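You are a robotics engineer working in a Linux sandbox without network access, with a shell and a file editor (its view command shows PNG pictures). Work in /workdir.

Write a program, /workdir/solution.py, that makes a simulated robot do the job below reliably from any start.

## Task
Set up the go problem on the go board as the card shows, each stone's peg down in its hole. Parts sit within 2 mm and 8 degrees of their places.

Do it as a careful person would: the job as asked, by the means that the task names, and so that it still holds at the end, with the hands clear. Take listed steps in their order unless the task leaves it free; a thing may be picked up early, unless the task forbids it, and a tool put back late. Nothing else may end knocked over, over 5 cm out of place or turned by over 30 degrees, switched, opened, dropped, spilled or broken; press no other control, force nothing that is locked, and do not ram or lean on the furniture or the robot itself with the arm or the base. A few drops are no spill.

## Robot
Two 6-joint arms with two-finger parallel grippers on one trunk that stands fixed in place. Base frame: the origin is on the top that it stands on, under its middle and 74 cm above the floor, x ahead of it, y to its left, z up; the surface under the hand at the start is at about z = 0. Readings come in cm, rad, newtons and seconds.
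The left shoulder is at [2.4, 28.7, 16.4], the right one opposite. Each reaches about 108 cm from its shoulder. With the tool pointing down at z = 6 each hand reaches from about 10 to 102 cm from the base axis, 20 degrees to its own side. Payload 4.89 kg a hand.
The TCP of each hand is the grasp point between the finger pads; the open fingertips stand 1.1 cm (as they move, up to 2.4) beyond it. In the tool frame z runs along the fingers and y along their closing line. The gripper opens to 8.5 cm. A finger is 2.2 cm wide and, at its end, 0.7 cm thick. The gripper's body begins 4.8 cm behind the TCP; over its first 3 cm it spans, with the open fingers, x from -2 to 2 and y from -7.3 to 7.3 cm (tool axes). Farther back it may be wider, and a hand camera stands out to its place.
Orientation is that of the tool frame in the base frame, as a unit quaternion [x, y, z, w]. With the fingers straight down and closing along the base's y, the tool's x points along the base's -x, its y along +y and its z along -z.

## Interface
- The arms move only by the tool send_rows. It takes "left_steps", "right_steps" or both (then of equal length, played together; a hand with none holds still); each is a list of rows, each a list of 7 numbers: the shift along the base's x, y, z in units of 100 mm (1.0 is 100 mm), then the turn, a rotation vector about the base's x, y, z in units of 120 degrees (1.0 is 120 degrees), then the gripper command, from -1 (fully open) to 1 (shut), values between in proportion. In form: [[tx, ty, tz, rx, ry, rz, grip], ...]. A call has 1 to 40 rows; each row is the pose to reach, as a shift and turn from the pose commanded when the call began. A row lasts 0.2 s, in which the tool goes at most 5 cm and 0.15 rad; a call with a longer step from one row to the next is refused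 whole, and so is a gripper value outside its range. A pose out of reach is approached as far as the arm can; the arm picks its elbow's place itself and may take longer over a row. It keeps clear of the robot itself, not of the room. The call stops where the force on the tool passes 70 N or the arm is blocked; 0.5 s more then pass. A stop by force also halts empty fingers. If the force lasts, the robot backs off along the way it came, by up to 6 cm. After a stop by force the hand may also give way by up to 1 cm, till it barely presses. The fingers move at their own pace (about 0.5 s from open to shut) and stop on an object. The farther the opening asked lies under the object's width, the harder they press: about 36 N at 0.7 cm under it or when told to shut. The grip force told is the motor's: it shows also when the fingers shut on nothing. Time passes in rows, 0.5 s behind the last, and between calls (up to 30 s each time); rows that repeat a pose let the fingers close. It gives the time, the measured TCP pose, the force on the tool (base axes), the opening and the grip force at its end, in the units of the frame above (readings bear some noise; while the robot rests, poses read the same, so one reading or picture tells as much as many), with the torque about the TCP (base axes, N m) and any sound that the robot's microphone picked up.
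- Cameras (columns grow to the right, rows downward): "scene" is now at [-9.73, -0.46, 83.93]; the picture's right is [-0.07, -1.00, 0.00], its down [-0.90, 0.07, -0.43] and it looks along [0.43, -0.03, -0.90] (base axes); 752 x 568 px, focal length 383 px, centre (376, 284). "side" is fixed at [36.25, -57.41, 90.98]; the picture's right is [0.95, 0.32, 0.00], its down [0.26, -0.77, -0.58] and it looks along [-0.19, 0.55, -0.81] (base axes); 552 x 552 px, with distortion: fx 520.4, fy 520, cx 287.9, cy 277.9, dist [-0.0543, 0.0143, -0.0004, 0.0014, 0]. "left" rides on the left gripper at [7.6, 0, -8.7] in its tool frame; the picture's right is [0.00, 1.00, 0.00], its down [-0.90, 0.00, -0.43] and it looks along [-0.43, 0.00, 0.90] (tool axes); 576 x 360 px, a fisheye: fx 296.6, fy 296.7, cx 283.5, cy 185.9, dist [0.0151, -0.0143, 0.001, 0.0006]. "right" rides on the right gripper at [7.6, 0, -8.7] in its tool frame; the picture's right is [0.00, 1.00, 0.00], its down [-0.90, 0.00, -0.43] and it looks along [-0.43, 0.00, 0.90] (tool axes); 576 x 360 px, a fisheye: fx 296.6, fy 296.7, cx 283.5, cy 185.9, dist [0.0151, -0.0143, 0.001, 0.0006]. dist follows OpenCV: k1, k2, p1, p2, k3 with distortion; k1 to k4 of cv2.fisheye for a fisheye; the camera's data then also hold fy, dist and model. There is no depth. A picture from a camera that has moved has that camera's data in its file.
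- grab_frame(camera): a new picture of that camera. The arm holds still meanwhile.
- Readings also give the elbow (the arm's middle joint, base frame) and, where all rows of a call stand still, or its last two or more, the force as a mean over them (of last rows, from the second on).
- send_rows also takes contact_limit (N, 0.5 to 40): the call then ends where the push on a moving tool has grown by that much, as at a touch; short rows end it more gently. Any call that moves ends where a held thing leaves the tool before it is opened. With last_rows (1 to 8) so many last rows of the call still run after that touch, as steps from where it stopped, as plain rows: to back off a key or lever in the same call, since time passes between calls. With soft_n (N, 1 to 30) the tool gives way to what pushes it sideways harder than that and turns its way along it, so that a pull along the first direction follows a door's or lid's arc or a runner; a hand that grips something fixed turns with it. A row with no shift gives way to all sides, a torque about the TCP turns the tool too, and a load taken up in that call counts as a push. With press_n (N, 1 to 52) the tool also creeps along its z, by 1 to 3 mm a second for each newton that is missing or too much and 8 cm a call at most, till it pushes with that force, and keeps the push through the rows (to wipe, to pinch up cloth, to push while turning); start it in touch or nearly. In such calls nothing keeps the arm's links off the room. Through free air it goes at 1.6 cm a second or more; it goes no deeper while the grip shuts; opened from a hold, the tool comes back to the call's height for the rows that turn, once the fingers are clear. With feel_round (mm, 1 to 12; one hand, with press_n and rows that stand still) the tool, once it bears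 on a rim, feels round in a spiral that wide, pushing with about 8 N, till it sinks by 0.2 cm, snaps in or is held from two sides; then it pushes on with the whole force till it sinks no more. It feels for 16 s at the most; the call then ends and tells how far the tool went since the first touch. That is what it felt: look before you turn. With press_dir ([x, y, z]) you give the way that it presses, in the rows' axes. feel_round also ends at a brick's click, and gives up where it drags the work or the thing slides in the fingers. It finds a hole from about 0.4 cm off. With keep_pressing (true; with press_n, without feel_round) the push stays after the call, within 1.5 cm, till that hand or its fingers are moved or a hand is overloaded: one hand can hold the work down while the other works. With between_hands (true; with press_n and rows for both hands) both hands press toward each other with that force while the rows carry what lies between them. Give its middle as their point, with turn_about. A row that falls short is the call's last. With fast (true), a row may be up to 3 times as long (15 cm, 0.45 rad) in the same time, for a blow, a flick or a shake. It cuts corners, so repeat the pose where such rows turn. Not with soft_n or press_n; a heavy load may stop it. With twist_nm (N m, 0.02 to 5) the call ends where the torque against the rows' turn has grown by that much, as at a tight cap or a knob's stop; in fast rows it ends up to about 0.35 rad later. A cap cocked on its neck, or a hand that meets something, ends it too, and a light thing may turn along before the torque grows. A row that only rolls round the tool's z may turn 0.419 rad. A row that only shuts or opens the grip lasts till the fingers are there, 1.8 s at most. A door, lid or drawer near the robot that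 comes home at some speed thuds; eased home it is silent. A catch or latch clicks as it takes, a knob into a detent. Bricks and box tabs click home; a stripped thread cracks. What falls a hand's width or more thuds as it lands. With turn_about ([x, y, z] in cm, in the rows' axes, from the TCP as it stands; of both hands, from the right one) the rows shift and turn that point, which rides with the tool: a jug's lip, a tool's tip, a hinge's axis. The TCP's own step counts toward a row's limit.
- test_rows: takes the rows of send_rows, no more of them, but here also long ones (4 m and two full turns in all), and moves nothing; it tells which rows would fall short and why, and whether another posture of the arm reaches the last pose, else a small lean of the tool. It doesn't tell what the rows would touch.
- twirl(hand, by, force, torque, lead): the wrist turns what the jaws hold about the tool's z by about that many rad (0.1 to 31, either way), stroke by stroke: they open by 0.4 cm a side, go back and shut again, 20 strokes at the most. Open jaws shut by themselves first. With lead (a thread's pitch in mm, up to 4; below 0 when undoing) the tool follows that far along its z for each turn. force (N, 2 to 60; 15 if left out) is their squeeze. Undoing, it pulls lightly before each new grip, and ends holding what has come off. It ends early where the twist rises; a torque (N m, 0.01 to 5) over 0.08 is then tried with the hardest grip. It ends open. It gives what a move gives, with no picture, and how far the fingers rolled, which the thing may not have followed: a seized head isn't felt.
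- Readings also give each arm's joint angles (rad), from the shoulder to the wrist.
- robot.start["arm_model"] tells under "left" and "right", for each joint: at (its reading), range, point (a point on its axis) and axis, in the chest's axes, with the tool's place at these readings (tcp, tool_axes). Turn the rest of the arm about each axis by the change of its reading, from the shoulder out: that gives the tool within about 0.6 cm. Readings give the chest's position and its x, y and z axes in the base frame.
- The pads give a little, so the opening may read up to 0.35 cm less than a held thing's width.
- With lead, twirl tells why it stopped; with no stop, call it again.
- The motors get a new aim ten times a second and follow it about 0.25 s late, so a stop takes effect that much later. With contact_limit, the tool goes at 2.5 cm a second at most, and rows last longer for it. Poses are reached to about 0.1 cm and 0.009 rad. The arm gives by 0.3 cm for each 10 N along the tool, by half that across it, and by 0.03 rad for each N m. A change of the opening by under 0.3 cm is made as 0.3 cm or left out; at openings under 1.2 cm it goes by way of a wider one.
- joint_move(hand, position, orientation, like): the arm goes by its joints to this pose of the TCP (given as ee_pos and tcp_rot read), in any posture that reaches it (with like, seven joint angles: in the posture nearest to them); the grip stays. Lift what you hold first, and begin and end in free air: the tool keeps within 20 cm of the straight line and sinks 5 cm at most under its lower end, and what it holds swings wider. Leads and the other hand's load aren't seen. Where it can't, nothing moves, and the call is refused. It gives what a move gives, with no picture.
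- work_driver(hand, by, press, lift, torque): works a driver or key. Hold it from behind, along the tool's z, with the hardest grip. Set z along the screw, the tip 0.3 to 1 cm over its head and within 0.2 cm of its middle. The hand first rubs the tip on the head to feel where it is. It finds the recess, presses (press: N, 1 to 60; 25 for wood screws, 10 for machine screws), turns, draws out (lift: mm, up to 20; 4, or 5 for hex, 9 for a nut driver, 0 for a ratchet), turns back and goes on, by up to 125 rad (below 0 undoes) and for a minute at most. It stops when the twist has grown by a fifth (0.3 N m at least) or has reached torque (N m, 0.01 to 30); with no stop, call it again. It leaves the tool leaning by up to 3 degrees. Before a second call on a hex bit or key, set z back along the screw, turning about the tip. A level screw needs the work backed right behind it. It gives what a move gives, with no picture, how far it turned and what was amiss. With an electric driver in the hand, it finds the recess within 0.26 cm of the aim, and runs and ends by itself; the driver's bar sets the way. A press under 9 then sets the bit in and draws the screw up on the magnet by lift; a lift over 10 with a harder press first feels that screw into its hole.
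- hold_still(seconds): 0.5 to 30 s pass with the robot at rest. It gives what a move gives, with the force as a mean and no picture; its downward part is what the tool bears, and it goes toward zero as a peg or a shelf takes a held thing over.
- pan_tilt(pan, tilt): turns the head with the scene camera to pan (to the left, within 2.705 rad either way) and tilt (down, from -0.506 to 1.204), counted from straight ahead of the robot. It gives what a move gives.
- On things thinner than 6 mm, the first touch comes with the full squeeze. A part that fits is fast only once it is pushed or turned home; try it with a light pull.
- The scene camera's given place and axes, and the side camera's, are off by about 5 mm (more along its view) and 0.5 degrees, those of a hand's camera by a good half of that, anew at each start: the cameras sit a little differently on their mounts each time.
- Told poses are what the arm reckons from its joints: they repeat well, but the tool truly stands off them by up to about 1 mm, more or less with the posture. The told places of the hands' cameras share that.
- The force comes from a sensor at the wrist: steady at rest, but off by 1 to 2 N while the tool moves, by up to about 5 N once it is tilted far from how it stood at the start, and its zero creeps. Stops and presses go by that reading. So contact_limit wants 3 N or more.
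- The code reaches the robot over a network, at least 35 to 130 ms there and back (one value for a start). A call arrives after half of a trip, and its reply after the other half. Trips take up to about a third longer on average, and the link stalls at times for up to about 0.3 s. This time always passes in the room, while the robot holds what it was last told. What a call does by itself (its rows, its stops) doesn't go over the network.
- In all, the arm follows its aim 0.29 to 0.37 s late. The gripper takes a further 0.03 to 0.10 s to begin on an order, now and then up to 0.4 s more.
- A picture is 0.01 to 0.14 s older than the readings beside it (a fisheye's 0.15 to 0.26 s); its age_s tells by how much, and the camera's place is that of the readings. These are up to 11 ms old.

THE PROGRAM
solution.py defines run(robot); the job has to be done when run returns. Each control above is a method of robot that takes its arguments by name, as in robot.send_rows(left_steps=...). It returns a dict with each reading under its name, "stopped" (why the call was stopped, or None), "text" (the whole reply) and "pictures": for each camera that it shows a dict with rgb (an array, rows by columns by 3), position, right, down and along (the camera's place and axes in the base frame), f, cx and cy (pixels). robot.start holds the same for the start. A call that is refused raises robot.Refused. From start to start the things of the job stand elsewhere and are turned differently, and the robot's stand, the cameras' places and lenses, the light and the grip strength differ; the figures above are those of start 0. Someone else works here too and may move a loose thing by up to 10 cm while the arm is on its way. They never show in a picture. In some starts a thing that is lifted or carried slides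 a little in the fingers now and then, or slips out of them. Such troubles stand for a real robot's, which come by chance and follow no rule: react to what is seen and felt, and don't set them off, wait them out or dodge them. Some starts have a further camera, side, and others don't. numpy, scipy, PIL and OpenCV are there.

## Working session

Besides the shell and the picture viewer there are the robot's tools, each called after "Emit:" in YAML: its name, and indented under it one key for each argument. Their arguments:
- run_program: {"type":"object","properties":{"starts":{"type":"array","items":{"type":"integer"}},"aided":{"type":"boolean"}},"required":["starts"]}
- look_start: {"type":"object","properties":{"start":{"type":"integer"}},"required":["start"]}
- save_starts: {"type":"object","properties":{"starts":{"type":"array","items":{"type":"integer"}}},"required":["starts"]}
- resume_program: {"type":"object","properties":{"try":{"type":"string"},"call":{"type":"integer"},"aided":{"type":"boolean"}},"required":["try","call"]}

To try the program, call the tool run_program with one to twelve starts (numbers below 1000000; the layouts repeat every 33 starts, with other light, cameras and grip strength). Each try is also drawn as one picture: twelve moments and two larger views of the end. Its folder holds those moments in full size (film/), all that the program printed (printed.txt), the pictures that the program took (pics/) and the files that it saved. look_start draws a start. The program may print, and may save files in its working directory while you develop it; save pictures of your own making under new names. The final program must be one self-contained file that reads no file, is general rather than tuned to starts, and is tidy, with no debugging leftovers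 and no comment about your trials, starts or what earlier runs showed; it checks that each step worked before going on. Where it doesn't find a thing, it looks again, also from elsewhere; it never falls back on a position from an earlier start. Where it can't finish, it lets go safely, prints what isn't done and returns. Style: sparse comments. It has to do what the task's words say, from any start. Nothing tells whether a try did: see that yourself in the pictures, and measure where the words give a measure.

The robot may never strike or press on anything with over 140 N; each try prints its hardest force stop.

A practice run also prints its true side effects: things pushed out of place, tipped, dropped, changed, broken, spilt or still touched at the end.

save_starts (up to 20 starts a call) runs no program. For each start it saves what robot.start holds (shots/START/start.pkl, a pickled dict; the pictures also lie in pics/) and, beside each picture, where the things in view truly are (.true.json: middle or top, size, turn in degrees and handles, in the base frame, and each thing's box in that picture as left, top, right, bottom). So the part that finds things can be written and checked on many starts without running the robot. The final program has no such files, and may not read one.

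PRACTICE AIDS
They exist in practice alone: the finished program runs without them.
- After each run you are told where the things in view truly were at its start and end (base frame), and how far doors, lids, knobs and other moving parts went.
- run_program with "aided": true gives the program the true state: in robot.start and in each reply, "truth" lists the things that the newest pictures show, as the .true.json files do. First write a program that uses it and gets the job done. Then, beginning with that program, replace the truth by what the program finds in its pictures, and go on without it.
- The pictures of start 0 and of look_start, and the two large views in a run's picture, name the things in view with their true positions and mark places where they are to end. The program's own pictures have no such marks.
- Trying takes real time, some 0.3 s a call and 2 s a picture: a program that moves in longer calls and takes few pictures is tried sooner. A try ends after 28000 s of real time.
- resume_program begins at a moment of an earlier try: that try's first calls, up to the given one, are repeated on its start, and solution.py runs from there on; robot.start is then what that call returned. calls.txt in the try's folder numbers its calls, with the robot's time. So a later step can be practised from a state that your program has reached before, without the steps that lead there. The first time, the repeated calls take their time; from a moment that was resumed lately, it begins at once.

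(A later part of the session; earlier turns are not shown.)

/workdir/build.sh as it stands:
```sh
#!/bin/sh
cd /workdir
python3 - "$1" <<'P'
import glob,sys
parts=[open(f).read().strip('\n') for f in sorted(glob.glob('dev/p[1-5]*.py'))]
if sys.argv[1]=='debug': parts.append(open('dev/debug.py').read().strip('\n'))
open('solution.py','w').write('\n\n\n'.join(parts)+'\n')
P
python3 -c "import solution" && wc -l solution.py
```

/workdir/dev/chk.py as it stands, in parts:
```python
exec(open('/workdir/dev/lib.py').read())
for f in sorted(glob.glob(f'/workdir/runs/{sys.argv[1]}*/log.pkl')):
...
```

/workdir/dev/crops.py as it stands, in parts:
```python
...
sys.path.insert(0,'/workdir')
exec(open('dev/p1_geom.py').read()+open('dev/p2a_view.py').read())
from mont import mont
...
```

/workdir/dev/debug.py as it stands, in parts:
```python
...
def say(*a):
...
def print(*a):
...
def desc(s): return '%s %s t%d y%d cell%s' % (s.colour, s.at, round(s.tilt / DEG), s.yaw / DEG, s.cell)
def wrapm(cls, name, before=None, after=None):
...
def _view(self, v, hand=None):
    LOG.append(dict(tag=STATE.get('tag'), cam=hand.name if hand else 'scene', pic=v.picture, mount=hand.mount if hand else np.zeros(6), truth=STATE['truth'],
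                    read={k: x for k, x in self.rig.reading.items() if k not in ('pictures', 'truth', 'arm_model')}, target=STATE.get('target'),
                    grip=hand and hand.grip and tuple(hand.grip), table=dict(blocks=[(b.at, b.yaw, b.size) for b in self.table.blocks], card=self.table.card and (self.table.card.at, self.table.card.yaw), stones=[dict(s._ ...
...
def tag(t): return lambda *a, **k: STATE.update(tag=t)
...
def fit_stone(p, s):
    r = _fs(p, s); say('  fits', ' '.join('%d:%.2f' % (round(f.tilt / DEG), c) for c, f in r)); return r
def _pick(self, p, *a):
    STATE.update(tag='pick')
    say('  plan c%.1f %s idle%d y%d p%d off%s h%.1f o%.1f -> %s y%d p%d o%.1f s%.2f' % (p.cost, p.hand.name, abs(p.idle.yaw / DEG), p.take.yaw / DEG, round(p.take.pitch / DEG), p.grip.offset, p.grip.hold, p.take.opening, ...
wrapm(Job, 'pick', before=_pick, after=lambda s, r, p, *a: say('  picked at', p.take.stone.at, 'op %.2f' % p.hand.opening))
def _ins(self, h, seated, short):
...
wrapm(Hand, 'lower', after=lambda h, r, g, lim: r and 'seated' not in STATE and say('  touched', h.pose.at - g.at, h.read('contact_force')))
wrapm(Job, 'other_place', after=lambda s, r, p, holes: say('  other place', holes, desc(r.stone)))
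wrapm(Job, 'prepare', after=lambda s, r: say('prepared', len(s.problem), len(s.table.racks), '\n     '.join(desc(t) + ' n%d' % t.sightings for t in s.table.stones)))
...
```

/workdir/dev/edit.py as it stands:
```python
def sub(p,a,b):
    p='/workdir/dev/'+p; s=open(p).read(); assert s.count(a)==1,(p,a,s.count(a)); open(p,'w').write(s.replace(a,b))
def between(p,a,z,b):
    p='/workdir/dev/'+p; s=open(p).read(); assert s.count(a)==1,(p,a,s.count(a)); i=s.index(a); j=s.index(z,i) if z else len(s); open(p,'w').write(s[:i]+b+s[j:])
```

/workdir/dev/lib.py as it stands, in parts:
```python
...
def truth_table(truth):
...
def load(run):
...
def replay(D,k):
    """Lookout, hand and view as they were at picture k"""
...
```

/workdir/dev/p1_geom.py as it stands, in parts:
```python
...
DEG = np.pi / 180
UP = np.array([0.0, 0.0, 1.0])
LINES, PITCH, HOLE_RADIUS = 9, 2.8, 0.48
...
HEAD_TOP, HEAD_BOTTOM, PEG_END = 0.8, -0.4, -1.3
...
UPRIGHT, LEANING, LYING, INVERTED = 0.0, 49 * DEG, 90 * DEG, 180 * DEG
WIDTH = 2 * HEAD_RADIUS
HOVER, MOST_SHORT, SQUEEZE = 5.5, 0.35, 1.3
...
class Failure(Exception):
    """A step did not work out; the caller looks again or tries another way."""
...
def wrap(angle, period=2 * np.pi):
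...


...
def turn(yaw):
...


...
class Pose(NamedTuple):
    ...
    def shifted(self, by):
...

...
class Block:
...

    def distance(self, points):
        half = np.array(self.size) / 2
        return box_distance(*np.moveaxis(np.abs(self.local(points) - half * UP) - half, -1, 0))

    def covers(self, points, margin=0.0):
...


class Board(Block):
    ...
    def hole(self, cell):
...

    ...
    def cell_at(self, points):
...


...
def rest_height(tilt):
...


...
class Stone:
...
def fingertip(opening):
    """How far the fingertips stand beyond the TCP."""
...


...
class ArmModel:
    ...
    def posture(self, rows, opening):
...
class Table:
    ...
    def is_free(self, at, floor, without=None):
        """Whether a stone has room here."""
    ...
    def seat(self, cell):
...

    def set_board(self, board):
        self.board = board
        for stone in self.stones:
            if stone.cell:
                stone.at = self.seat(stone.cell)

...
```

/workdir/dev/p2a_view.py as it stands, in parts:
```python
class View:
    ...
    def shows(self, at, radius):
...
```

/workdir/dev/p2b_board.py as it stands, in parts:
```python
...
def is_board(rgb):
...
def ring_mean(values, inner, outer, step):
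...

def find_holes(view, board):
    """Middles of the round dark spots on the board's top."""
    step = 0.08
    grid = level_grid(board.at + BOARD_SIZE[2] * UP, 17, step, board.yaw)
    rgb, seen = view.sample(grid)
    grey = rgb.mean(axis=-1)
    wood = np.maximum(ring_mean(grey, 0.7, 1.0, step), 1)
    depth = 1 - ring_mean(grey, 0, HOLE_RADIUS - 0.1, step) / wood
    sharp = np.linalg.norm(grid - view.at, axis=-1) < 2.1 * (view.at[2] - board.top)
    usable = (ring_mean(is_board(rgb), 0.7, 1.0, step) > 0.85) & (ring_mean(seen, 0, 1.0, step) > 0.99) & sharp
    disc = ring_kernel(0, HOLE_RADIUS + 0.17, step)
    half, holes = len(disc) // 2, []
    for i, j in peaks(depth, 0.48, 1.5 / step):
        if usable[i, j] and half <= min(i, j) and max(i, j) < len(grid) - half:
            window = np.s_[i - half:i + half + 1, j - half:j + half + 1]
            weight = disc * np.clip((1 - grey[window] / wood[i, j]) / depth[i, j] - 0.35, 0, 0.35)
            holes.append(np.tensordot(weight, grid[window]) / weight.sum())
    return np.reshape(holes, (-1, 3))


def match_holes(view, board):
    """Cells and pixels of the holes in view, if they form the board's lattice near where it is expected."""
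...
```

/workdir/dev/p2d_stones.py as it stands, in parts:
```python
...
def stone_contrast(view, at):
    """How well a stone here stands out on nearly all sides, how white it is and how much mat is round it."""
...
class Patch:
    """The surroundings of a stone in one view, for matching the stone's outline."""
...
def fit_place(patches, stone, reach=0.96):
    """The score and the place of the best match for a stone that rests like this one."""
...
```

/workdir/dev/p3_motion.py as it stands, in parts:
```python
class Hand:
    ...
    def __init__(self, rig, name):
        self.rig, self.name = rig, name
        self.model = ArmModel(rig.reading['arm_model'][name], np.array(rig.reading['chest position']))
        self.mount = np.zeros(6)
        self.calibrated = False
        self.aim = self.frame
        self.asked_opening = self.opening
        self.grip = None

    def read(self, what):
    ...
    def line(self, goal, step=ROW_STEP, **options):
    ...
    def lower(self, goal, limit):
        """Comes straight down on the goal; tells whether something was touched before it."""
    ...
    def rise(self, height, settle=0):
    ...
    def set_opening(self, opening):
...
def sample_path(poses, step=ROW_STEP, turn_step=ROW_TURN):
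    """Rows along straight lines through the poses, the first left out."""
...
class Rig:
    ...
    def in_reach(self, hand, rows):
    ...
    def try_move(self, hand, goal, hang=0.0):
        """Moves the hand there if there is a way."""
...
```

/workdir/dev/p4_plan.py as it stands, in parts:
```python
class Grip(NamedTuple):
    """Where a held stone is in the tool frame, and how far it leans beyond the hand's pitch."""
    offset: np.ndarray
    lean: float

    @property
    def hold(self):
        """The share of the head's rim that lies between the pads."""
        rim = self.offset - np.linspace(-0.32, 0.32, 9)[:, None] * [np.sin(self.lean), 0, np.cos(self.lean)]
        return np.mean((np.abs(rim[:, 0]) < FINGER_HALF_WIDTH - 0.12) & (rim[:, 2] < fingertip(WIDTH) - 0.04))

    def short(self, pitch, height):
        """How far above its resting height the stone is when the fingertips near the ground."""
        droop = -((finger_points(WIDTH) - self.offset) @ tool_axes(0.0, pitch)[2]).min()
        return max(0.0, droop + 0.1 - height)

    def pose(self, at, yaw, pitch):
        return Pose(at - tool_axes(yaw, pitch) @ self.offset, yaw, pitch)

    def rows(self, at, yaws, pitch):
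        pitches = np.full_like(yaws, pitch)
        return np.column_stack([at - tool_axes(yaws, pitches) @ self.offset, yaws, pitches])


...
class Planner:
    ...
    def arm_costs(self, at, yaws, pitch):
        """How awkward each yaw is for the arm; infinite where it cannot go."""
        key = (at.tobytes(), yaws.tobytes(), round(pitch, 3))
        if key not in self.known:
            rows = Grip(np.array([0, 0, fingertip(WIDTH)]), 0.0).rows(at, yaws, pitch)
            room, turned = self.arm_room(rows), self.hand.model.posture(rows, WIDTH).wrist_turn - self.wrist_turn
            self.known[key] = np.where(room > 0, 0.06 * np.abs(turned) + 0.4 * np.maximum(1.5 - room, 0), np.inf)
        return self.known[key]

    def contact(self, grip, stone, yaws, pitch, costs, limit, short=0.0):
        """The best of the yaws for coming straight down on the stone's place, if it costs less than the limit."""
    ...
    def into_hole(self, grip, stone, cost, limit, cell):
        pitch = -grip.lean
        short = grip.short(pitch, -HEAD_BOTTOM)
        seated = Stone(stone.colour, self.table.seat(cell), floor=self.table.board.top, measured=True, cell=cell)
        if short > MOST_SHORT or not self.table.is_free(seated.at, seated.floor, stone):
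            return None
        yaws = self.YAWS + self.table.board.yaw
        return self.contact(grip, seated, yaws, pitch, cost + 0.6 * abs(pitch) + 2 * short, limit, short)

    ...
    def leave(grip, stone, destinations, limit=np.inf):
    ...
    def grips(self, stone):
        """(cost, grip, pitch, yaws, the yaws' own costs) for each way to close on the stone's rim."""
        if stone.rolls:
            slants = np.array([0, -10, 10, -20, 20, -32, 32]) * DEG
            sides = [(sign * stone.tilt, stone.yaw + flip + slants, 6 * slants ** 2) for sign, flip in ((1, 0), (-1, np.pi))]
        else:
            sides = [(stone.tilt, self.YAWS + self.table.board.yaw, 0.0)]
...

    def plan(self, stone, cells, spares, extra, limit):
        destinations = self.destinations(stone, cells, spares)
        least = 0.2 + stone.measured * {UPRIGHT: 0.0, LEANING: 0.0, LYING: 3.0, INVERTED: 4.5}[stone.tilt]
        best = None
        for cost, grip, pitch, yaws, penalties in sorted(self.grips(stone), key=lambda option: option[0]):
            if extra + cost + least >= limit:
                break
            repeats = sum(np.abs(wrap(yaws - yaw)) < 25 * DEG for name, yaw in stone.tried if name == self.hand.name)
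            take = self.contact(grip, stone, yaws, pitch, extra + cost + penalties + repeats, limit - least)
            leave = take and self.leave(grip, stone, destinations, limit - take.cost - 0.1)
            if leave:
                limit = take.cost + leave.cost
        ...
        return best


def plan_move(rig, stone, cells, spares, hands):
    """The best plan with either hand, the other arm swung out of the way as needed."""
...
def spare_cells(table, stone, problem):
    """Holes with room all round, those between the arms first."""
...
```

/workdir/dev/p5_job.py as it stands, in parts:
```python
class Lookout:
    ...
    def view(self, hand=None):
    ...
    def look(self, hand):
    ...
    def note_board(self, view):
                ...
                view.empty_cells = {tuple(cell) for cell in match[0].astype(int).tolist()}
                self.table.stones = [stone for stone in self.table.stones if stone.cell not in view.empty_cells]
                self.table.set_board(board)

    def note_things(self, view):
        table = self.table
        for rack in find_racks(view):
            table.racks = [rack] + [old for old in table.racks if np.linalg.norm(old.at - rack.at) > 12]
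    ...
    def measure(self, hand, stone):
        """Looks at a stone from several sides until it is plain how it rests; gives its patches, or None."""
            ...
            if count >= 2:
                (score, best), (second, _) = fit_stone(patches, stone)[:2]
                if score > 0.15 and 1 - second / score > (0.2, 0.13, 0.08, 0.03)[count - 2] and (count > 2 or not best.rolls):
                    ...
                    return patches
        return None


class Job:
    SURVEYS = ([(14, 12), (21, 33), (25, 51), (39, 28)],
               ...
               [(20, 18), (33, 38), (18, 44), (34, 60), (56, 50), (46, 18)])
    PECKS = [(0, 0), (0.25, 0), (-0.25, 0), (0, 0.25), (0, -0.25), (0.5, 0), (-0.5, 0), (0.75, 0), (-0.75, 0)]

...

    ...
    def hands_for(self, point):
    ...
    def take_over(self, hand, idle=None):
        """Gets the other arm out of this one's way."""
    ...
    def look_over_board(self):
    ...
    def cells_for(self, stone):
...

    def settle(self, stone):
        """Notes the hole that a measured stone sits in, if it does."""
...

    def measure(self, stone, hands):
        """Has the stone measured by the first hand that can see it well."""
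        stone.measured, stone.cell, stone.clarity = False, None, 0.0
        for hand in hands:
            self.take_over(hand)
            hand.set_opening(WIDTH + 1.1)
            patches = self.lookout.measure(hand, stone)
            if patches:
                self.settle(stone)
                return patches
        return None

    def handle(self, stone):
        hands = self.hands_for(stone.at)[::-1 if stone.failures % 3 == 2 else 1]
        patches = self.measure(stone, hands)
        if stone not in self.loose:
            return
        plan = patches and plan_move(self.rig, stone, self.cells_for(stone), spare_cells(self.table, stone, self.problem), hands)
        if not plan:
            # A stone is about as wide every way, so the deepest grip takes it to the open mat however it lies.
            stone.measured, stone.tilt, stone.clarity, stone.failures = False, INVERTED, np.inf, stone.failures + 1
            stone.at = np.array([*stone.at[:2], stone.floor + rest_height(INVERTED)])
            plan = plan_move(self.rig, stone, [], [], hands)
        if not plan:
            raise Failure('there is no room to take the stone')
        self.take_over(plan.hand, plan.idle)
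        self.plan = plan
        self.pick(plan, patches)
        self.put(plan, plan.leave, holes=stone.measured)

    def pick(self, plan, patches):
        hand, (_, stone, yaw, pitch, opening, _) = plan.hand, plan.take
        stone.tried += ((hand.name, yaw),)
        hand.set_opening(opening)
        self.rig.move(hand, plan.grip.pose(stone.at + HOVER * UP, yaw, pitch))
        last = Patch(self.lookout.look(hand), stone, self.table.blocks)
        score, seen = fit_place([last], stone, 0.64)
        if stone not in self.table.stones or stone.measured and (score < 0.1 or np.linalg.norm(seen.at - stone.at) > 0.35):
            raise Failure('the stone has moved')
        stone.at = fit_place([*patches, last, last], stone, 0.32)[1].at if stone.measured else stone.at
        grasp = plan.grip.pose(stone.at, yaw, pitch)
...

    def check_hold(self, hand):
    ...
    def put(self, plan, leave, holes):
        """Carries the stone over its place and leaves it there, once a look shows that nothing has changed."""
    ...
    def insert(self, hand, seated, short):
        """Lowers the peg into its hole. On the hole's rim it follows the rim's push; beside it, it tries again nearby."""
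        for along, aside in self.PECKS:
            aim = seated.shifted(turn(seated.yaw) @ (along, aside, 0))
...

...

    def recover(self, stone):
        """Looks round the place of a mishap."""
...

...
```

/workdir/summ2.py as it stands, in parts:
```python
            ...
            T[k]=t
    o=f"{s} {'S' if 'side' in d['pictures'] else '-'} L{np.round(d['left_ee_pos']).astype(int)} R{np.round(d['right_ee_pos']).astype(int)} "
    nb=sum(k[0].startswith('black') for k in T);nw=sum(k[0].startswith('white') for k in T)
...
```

```bash
cd /workdir; cat > /tmp/a.py <<'E'
exec(open('/workdir/dev/lib.py').read())
D=load('016_start28'); lo,h,v=replay(D,20); h=lo.rig.hands[0]
print(h.model.base); m=D['start']['arm_model']['left']; print(np.array(m['point']),np.array(m['axis']),m['at'],D['start']['chest position'])
for k,l in enumerate(D['log']):
    if k in (32,71,88,94): print(l['read']['left_ee_pos'],l['read']['left_joint angles'],l['read']['left_elbow'])
r=np.array([[16.95,35.19,8.09,1.65,-0.74]]); p=h.model.posture(r,3.2); print(p.root[0],p.limb[0])
E
python3 /tmp/a.py; grep -n -A3 -B1 '^128\|^299' runs/016_start28/calls.txt | cut -c1-400
```

```text
[ 6.01 41.99 16.4 ]
[[ 6.   42.    0.  ]
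 [ 6.33 28.2   0.  ]
 [ 6.33 28.2   0.  ]
 [11.26 41.42 42.18]
 [50.43 42.35 40.94]
 [50.73 29.66 40.94]
 [60.72 29.88 30.93]] [[ 0.    0.   -1.  ]
 [-0.02  1.    0.  ]
 [ 0.    0.    0.  ]
 [-0.02  1.    0.  ]
 [ 0.02 -1.    0.  ]
 [ 1.    0.02 -0.  ]
 [ 0.    0.    1.  ]] [-0.02374, 0.12392, 0.0, 1.47864, 1.60151, 1.56975, -0.02356] [0.01, -0.01, 16.4]
[17.01, 35.18, 8.86] [0.541, -0.435, 0.0, 2.649, 1.733, 2.15, 2.337] [-9.69, 50.61, 55.0]
[14.75, 31.59, 7.98] [1.145, -0.213, 0.0, 2.667, 1.784, 2.353, -0.733] [1.7, 49.91, 57.9]
[16.9, 35.2, 8.76] [0.538, -0.44, 0.0, 2.651, 1.735, 2.145, -0.812] [-9.89, 50.69, 54.89]
[14.68, 31.57, 7.96] [1.15, -0.222, 0.0, 2.672, 1.791, 2.354, -0.733] [1.61, 50.2, 57.92]
[[  6.01  41.99   0.     7.6 ]
 [  6.01  41.99   1.64   7.6 ]
 [  6.01  41.99   7.4    6.4 ]
 [  6.01  41.99  12.4    6.4 ]
 [  6.01  41.99  17.4    6.4 ]
 [  2.9   36.86  16.4    6.4 ]
 [  0.49  32.88  16.4    6.4 ]
 [ -1.92  28.9   16.4    6.4 ]
 [ -1.14  30.18  16.4    4.9 ]
 [ -2.94  31.27  21.28   4.9 ]
 [ -4.73  32.36  26.16   4.9 ]
 [ -6.53  33.45  31.04   4.9 ]
 [ -8.32  34.53  35.92   4.9 ]
 [-10.12  35.62  40.8    4.9 ]
 [-11.91  36.71  45.69   4.9 ]
 [-13.71  37.8   50.57   4.9 ]
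 [-15.5   38.88  55.45   4.9 ]] [[ -8.35  50.69  55.45   6.3 ]
 [-10.91  46.47  55.45   6.3 ]
 [-13.46  42.25  55.45   6.3 ]
 [-16.02  38.03  55.45   6.3 ]
 [ -8.35  50.69  55.45   4.3 ]
 [ -5.1   48.72  52.35   4.3 ]
 [ -1.85  46.75  49.25   4.3 ]
 [  1.39  44.79  46.16   4.3 ]
 [  4.64  42.82  43.06   4.3 ]
 [  7.89  40.85  39.97   4.3 ]
 [ 11.14  38.88  36.87   4.3 ]
 [ 14.39  36.92  33.77   4.3 ]
 [ 17.63  34.95  30.68   4.3 ]
 [ 18.15  35.8   30.68   4.3 ]
 [ 15.67  31.7   30.68   4.3 ]
 [ 13.18  27.59  30.68   4.3 ]
 [ 10.69  23.49  30.68   4.3 ]
 [  9.18  24.4   31.62   4.3 ]
 [ 12.2   22.57  29.73   4.3 ]
 [ 15.22  20.75  27.85   4.3 ]
 [ 18.24  18.92  25.97   4.3 ]]
127-127 153.1 s grab_frame
128:128 154.3 s send_rows
129-129 155.2 s send_rows
130-130 156.7 s send_rows
131-131 156.9 s test_rows
--
298-298 399.1 s grab_frame
299:299 400.3 s send_rows
300-300 401.2 s send_rows
301-301 402.7 s send_rows
302-302 402.9 s test_rows
```

```bash
cd /workdir; cat > /tmp/a.py <<'E'
exec(open('/workdir/dev/lib.py').read())
A=[];B=[]
for f in sorted(glob.glob('/workdir/runs/016_*/log.pkl')):
    D=pickle.load(open(f,'rb')); n=len(D['log'])
    for k,l in enumerate(D['log']):
        if l['tag']=='measure':
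            T=truth_table(l['truth'])
            for s in T.stones:
                if s.tilt>170*DEG and np.linalg.norm((s.at-l['target'])[:2])<1.5:
                    lo,h,v=replay(D,k); up=Stone(s.colour,s.at*[1,1,0]+.4*UP,measured=True); p=Patch(v,up)
                    B.append(fit_place([p],replace(up,at=up.at+.4*UP,tilt=INVERTED),.64)[0]/fit_place([p],up,.64)[0])
        if k>=n-3 or l['tag']=='insert':
            lo,h,v=replay(D,k)
            for s in (lo.table.stones if k>=n-3 else lo.table.stones[-1:]):
                if s.cell and v.shows(s.at,1.3):
                    p=Patch(v,s); A.append((k>=n-3,fit_place([p],replace(s,at=s.at+.4*UP,tilt=INVERTED),.64)[0]/fit_place([p],s,.64)[0],stone_contrast(v,s.at)[1]*(1 if s.colour=='white' else -1)))
A=np.array(A)
for z in (0,1): print(z,(A[:,0]==z).sum(),np.nanpercentile(A[A[:,0]==z,1:],[0,1,10,50,90,98,100],axis=0).T)
print(np.sort(B))
E
time python3 /tmp/a.py
```

```text
0 119 [[0.78 0.79 0.83 0.87 0.91 0.93 0.94]
 [0.31 0.32 0.37 1.03 1.29 1.83 2.37]]
1 301 [[0.79 0.8  0.85 0.88 0.91 0.93 0.99]
 [0.07 0.15 0.29 1.07 1.31 2.08 2.47]]
[0.84 0.87 0.87 0.87 0.89 0.9  0.91 0.93 0.94]
real	0m13.082s
user	0m12.440s
sys	0m0.648s
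```

```bash
cd /workdir; cat > /tmp/e.py <<'E'
exec(open('/workdir/dev/edit.py').read())
# square grips only go into holes
sub('p4_plan.py','''    """Where a held stone is in the tool frame, and how far it leans beyond the hand's pitch."""
    offset: np.ndarray
    lean: float
''','''    """Where a held stone is in the tool frame, how far it leans beyond the hand's pitch, and whether it sits askew."""
    offset: np.ndarray
    lean: float
    askew: bool = False
''')
sub('p4_plan.py','if short > MOST_SHORT or not self.table.is_free(seated.at, seated.floor, stone):','if grip.askew or short > MOST_SHORT or not self.table.is_free(seated.at, seated.floor, stone):')
between('p4_plan.py','''        if stone.rolls:
            slants''','''    def plan(self''','''        sides = [(stone.tilt, self.YAWS + self.table.board.yaw, np.zeros(1))]
        if stone.rolls:
            sides = [(sign * stone.tilt, stone.yaw + flip, np.array(slants) * DEG)
                     for sign, flip in ((1, 0), (-1, np.pi)) for slants in ([0], [-10, 10, -20, 20, -32, 32])]
        for (lean, yaws, slants), pitch, x, depth in itertools.product(
                sides, np.arange(-42, 57, 7) * DEG, (0, -0.3, 0.3, -0.55, 0.55, -0.75, 0.75), (0.25, 0.08, 0.45)):
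            grip = Grip(np.array([x, 0, fingertip(WIDTH) - depth]), wrap(lean - pitch), slants.any())
            if grip.hold > 0.5 and not grip.short(pitch, stone.at[2] - stone.floor):
                yield 0.6 * abs(pitch) + 0.9 * abs(x) + 2 * (1 - grip.hold), grip, pitch, yaws + slants, 6 * slants ** 2

''')
between('p4_plan.py','''        least = 0.2 + stone.measured''','''            leave = take and''','''        least = 0.2 + stone.measured * {UPRIGHT: 0.0, LEANING: 0.0, LYING: 3.0, INVERTED: 4.5}[stone.tilt]
        best = None
        for cost, grip, pitch, yaws, penalties in sorted(self.grips(stone), key=lambda option: option[0]):
            if extra + cost + least >= limit:
                break
            repeats = sum((np.abs(wrap(yaws - yaw)) < 25 * DEG) + 0.5 * (swing == self.idle.yaw)
                          for name, swing, yaw in stone.tried if name == self.hand.name)
            take = self.contact(grip, stone, yaws, pitch, extra + cost + penalties + repeats, limit - max(least, 3 * grip.askew))
''')
sub('p4_plan.py','0.4 * np.maximum(1.5 - room, 0), np.inf)','0.6 * np.maximum(1.5 - room, 0), np.inf)')

# holes
sub('p2b_board.py','''    usable = (ring_mean(is_board(rgb), 0.7, 1.0, step) > 0.85) & (ring_mean(seen, 0, 1.0, step) > 0.99) & sharp
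''','''    usable = ((ring_mean(is_board(rgb), 0.7, 1.0, step) > 0.85) & (wood > 0.7 * ring_mean(grey, 1.3, 1.6, step))
              & (ring_mean(seen, 0, 1.0, step) > 0.99) & sharp)
''')
sub('p5_job.py','''                self.table.stones = [stone for stone in self.table.stones if stone.cell not in view.empty_cells]
                self.table.set_board(board)
''','''                self.table.set_board(board)
                for stone in self.table.stones:
                    if stone.cell in view.empty_cells:
                        stone.doubt()
''')
sub('p1_geom.py','''    def distance(self, points):
        offset = points - self.at
''','''    def doubt(self):
        """Leaves the stone to be measured anew."""
        self.measured, self.cell, self.clarity = False, None, 0.0

    def distance(self, points):
        offset = points - self.at
''')
sub('p1_geom.py','''    def set_board(self, board):
''','''    def cell_of(self, stone):
        """The hole that a stone sits in, if it does."""
        cell = tuple(np.clip(np.round(self.board.cell_at(stone.at)), 0, LINES - 1).astype(int).tolist())
        return cell if stone.tilt == UPRIGHT and np.linalg.norm(stone.at - self.seat(cell)) < 0.35 else None

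    def can_rest(self, stone):
        """On the board a peg goes below the surface only at a hole."""
        return stone.at[2] > self.board.top + 0.5 or not self.board.covers(stone.at) or self.cell_of(stone)

    def set_board(self, board):
''')
between('p5_job.py','''                (score, best), (second, _) = fit_stone''','''        return None


class Job''','''                (score, best), (second, _) = [fit for fit in fit_stone(patches, stone) if self.table.can_rest(fit[1])][:2]
                margin = (0.2, 0.13, 0.1, 0.08 if stone.failures < 2 else 0.0)[count - 2]
                if score > 0.15 and 1 - second / score > margin and (count > 2 or not best.rolls):
                    whiteness = np.nansum([stone_contrast(view, best.at)[1] for view in views])
                    stone.colour = 'white' if whiteness > 0 else 'black' if whiteness < 0 else stone.colour
                    stone.tilt, stone.yaw, stone.measured, stone.cell = best.tilt, best.yaw, True, self.table.cell_of(best)
                    stone.at = self.table.seat(stone.cell) if stone.cell else best.at
                    return patches
''')
between('p5_job.py','''    def settle(self, stone):''','''        last = Patch(self.lookout.look(hand), stone''','''    def measure(self, stone, hands):
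        """Has the stone measured by the first hand that can see it well."""
        stone.doubt()
        for hand in hands:
            self.take_over(hand)
            hand.set_opening(WIDTH + 1.1)
            patches = self.lookout.measure(hand, stone)
            if patches:
                return patches
        return None

    def approach(self, stone, hands):
        """Brings a hand over the stone by the best plan that the arm proves able to follow; gives that plan."""
        cells, spares = self.cells_for(stone), spare_cells(self.table, stone, self.problem)
        for _ in range(8):
            plan = plan_move(self.rig, stone, cells, spares, hands)
            if not plan:
                break
            hand, grasp = plan.hand, plan.grip.pose(stone.at, plan.take.yaw, plan.take.pitch)
            stone.tried += ((hand.name, plan.idle.yaw, plan.take.yaw),)
            self.take_over(hand, plan.idle)
            hand.set_opening(plan.take.opening)
            over = grasp.shifted(HOVER * UP)
            if self.rig.try_move(hand, over) and self.rig.in_reach(hand, sample_path([over, grasp], 1.5)):
                return plan
        return None

    def handle(self, stone):
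        hands = self.hands_for(stone.at)[::-1 if stone.failures % 3 == 2 else 1]
        patches = self.measure(stone, hands)
        if stone not in self.loose:
            return
        self.plan = patches and self.approach(stone, hands)
        if not self.plan:
            # A stone is about as wide every way, so the deepest grip takes it to the open mat however it lies.
            stone.measured, stone.tilt, stone.clarity, stone.failures = False, INVERTED, np.inf, stone.failures + 1
            stone.at = np.array([*stone.at[:2], stone.floor + rest_height(INVERTED)])
            self.plan = self.approach(stone, hands)
        if not self.plan:
            raise Failure('there is no room to take the stone')
        self.pick(self.plan, patches)
        self.put(self.plan, self.plan.leave, holes=stone.measured)

    def pick(self, plan, patches):
        hand, (_, stone, yaw, pitch, opening, _) = plan.hand, plan.take
''')
between('p5_job.py','''        for along, aside in self.PECKS:''','''    def recover(self''','''        surface = HEAD_BOTTOM - PEG_END
        for along, aside in self.PECKS:
            aim = seated.shifted(turn(seated.yaw) @ (along, aside, 0))
            hand.line(aim.shifted(1.7 * UP))
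            free = hand.read('contact_force')
            hand.lower(aim.shifted(short * UP), 5)
            for pushes in range(5):
                self.check_hold(hand)
                height = hand.pose.at[2] - seated.at[2]
                if height < surface - 0.45:
                    return
                if height > 1.6 or pushes == (2 if height > 0.8 else 4):
                    break
                hand.line(aim.shifted(max(height - 0.25, short) * UP), settle=0)
                aim = aim.shifted(np.clip(0.02 * (hand.read('contact_force') - free), -0.1, 0.1) * [1, 1, 0])
            hand.rise(max(1.5 - height, 0.5))
            if height > 1.6:
                break
            surface = max(surface, height)
        hand.rise(3)
        raise Failure('the peg does not find the hole')

    def check_seated(self, stone, view):
        """Doubts a stone that does not show at its seat in its colour."""
        patch = Patch(view, stone)
        score, seen = fit_place([patch], stone, 0.64)
        whiteness = stone_contrast(view, stone.at)[1] * (1 if stone.colour == 'white' else -1)
        if score < 0.15 or np.linalg.norm(seen.at - stone.at) > 0.015 * patch.range or whiteness < -0.1:
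            stone.doubt()

    def inspect(self):
        """Checks the finished board from above, and each stone's height from the side."""
        self.look_over_board()
        hand, views = self.working_hand, []
        for _ in range(2):
            self.lookout.aim(hand, self.table.seat(np.mean(list(self.problem), axis=0)), 26, views, 35 * DEG)
            views.append(self.lookout.look(hand))
            for stone in self.table.stones:
                if stone.cell and views[-1].shows(stone.at, 1.3):
                    self.check_seated(stone, views[-1])

''')
sub('p5_job.py','(-0.5, 0), (0.75, 0), (-0.75, 0)]','(-0.5, 0), (0.75, 0), (-0.75, 0), (0, 0)]')
E
python3 /tmp/e.py && ./build.sh debug
cat > /tmp/a.py <<'E'
exec(open('/workdir/dev/lib.py').read())
D=load('016_start54'); lo,h,v=replay(D,83); m=match_holes(v,lo.table.board); print(m[0].astype(int).tolist())
import random
src=open('/workdir/dev/p2b_board.py').read().replace("& (wood > 0.7 * ring_mean(grey, 1.3, 1.6, step))","")
g=dict(globals()); exec(src,g)
for run in ('016_start54','016_start19','016_start28'):
    D=load(run); a=b=0; bad=0
    for k in range(2,len(D['log']),2):
        lo,h,v=replay(D,k); new=find_holes(v,lo.table.board); old=g['find_holes'](v,lo.table.board); a+=len(new); b+=len(old)
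        T=truth_table(D['log'][k]['truth'])
        bad+=sum(any(np.linalg.norm((s.at-p)[:2])<.9 for s in T.stones) for p in new)
    print(run,a,b,bad)
E
python3 /tmp/a.py
```

```text
1788 solution.py
[[0, 6], [0, 5], [0, 4], [1, 4], [2, 5], [0, 3], [2, 4], [0, 2], [3, 4], [1, 2], [0, 1], [2, 2], [0, 0], [1, 0]]
016_start54 1118 1118 3
016_start19 1950 1950 2
016_start28 1325 1325 6
```

```bash
cd /workdir; cat > /tmp/e.py <<'E'
exec(open('/workdir/dev/edit.py').read())
sub('debug.py','''def _pick(self, p, *a):
    STATE.update(tag='pick')
    say(''','''_pm = plan_move
def plan_move(*a):
    t0 = time.process_time(); p = _pm(*a)
    if not p: say('  no plan %.0fs' % (time.process_time() - t0))
    else: say(''')
sub('debug.py','''p.leave.opening, p.leave.short))
''','''p.leave.opening, p.leave.short), '%.0fs' % (time.process_time() - t0))
    return p
''')
sub('debug.py',"wrapm(Job, 'pick', before=_pick,","wrapm(Job, 'pick', before=tag('pick'),")
sub('debug.py',"wrapm(Job, 'other_place',","wrapm(Stone, 'doubt', before=lambda s: s.cell and say('  DOUBT', desc(s)))\nwrapm(Job, 'other_place',")
E
python3 /tmp/e.py && ./build.sh debug; cat dev/t_plan.py
```

```text
1792 solution.py
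exec(open('/workdir/dev/lib.py').read())
for s in map(int,sys.argv[1:]):
    d,T=start_table(s)
    class R: start=d
    rig=Rig(R,T); out=[]
    T.card=T.card or Card(np.array([60.,0,0]),0,CARD_SIZE)
    for st in T.stones:
        st.measured=True
        st.tilt=min((UPRIGHT,LEANING,LYING,INVERTED),key=lambda t:abs(t-st.tilt))
        b=min(T.blocks,key=lambda b:b.distance(st.at)); g=[b.distance(st.at+e)-b.distance(st.at-e) for e in .01*np.eye(3)[:2]]
        st.yaw=np.arctan2(g[1],g[0]); st.at=st.at+.25*st.axis
        if st.at[2]>2: st.floor=2.4
    for st in T.stones:
        t0=time.time()
        hands=sorted(rig.hands,key=lambda h:np.linalg.norm(h.model.base-st.at))
        cells=[c for c in best_cells(list(PROBLEM),set()) if PROBLEM[c]==st.colour][:2]
        p=plan_move(rig,st,cells,spare_cells(T,st,PROBLEM),hands); dt=time.time()-t0
        if not p: out.append('NONE %s t%d %.1fs'%(st.at[:2],st.tilt/DEG,dt))
        elif p.cost>2.05 or dt>8 or p.hand is hands[1]: out.append('%s t%d c%.1f %s sw%d p%d x%.2f h%.1f o%.1f>%s/%d s%.2f %.1fs'%(st.at[:2].round(),round(st.tilt/DEG),p.cost,'near' if p.hand is hands[0] else 'far',round(abs(p.idle.yaw/DEG)),round(p.take.pitch/DEG),p.grip.offset[0],p.grip.hold,p.take.opening,p.leave.stone.cell or round(p.leave.stone.tilt/DEG),round(p.leave.pitch/DEG),p.leave.short,dt))
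    print(s,len(T.stones),len(T.racks),' | '.join(out),flush=True)
```

```bash
cd /workdir; time python3 dev/t_plan.py 9 15 19 21 28
```

```text
9 10 1 [31. 26.] t49 c4.3 near sw25 p21 x0.00 h0.6 o2.7>(1, 1)/-28 s0.29 7.8s | [ 15. -34.] t0 c2.1 near sw25 p49 x-0.55 h1.0 o3.2>(2, 3)/49 s0.28 2.7s
15 10 2 [26. 21.] t90 c3.6 near sw25 p0 x0.00 h1.0 o3.2>49/-41 s0.01 1.3s
19 10 2 [18. 39.] t0 c2.1 near sw25 p-28 x0.75 h1.0 o3.2>(2, 1)/-28 s0.26 2.2s | [ 24. -30.] t49 c3.1 far sw15 p14 x0.75 h0.9 o3.2>(1, 5)/-35 s0.11 3.6s
21 10 1 [15. 26.] t180 c6.5 near sw25 p56 x-0.55 h1.0 o3.2>90/-34 s0.18 2.7s
28 10 1 [15. 33.] t49 c11.3 far sw15 p-28 x0.75 h0.8 o2.7>49/-28 s0.00 3.4s | [17. 36.] t0 c2.5 near sw25 p42 x-0.75 h1.0 o3.2>(2, 1)/42 s0.27 2.8s
real	1m9.958s
user	1m5.600s
sys	0m4.524s
```

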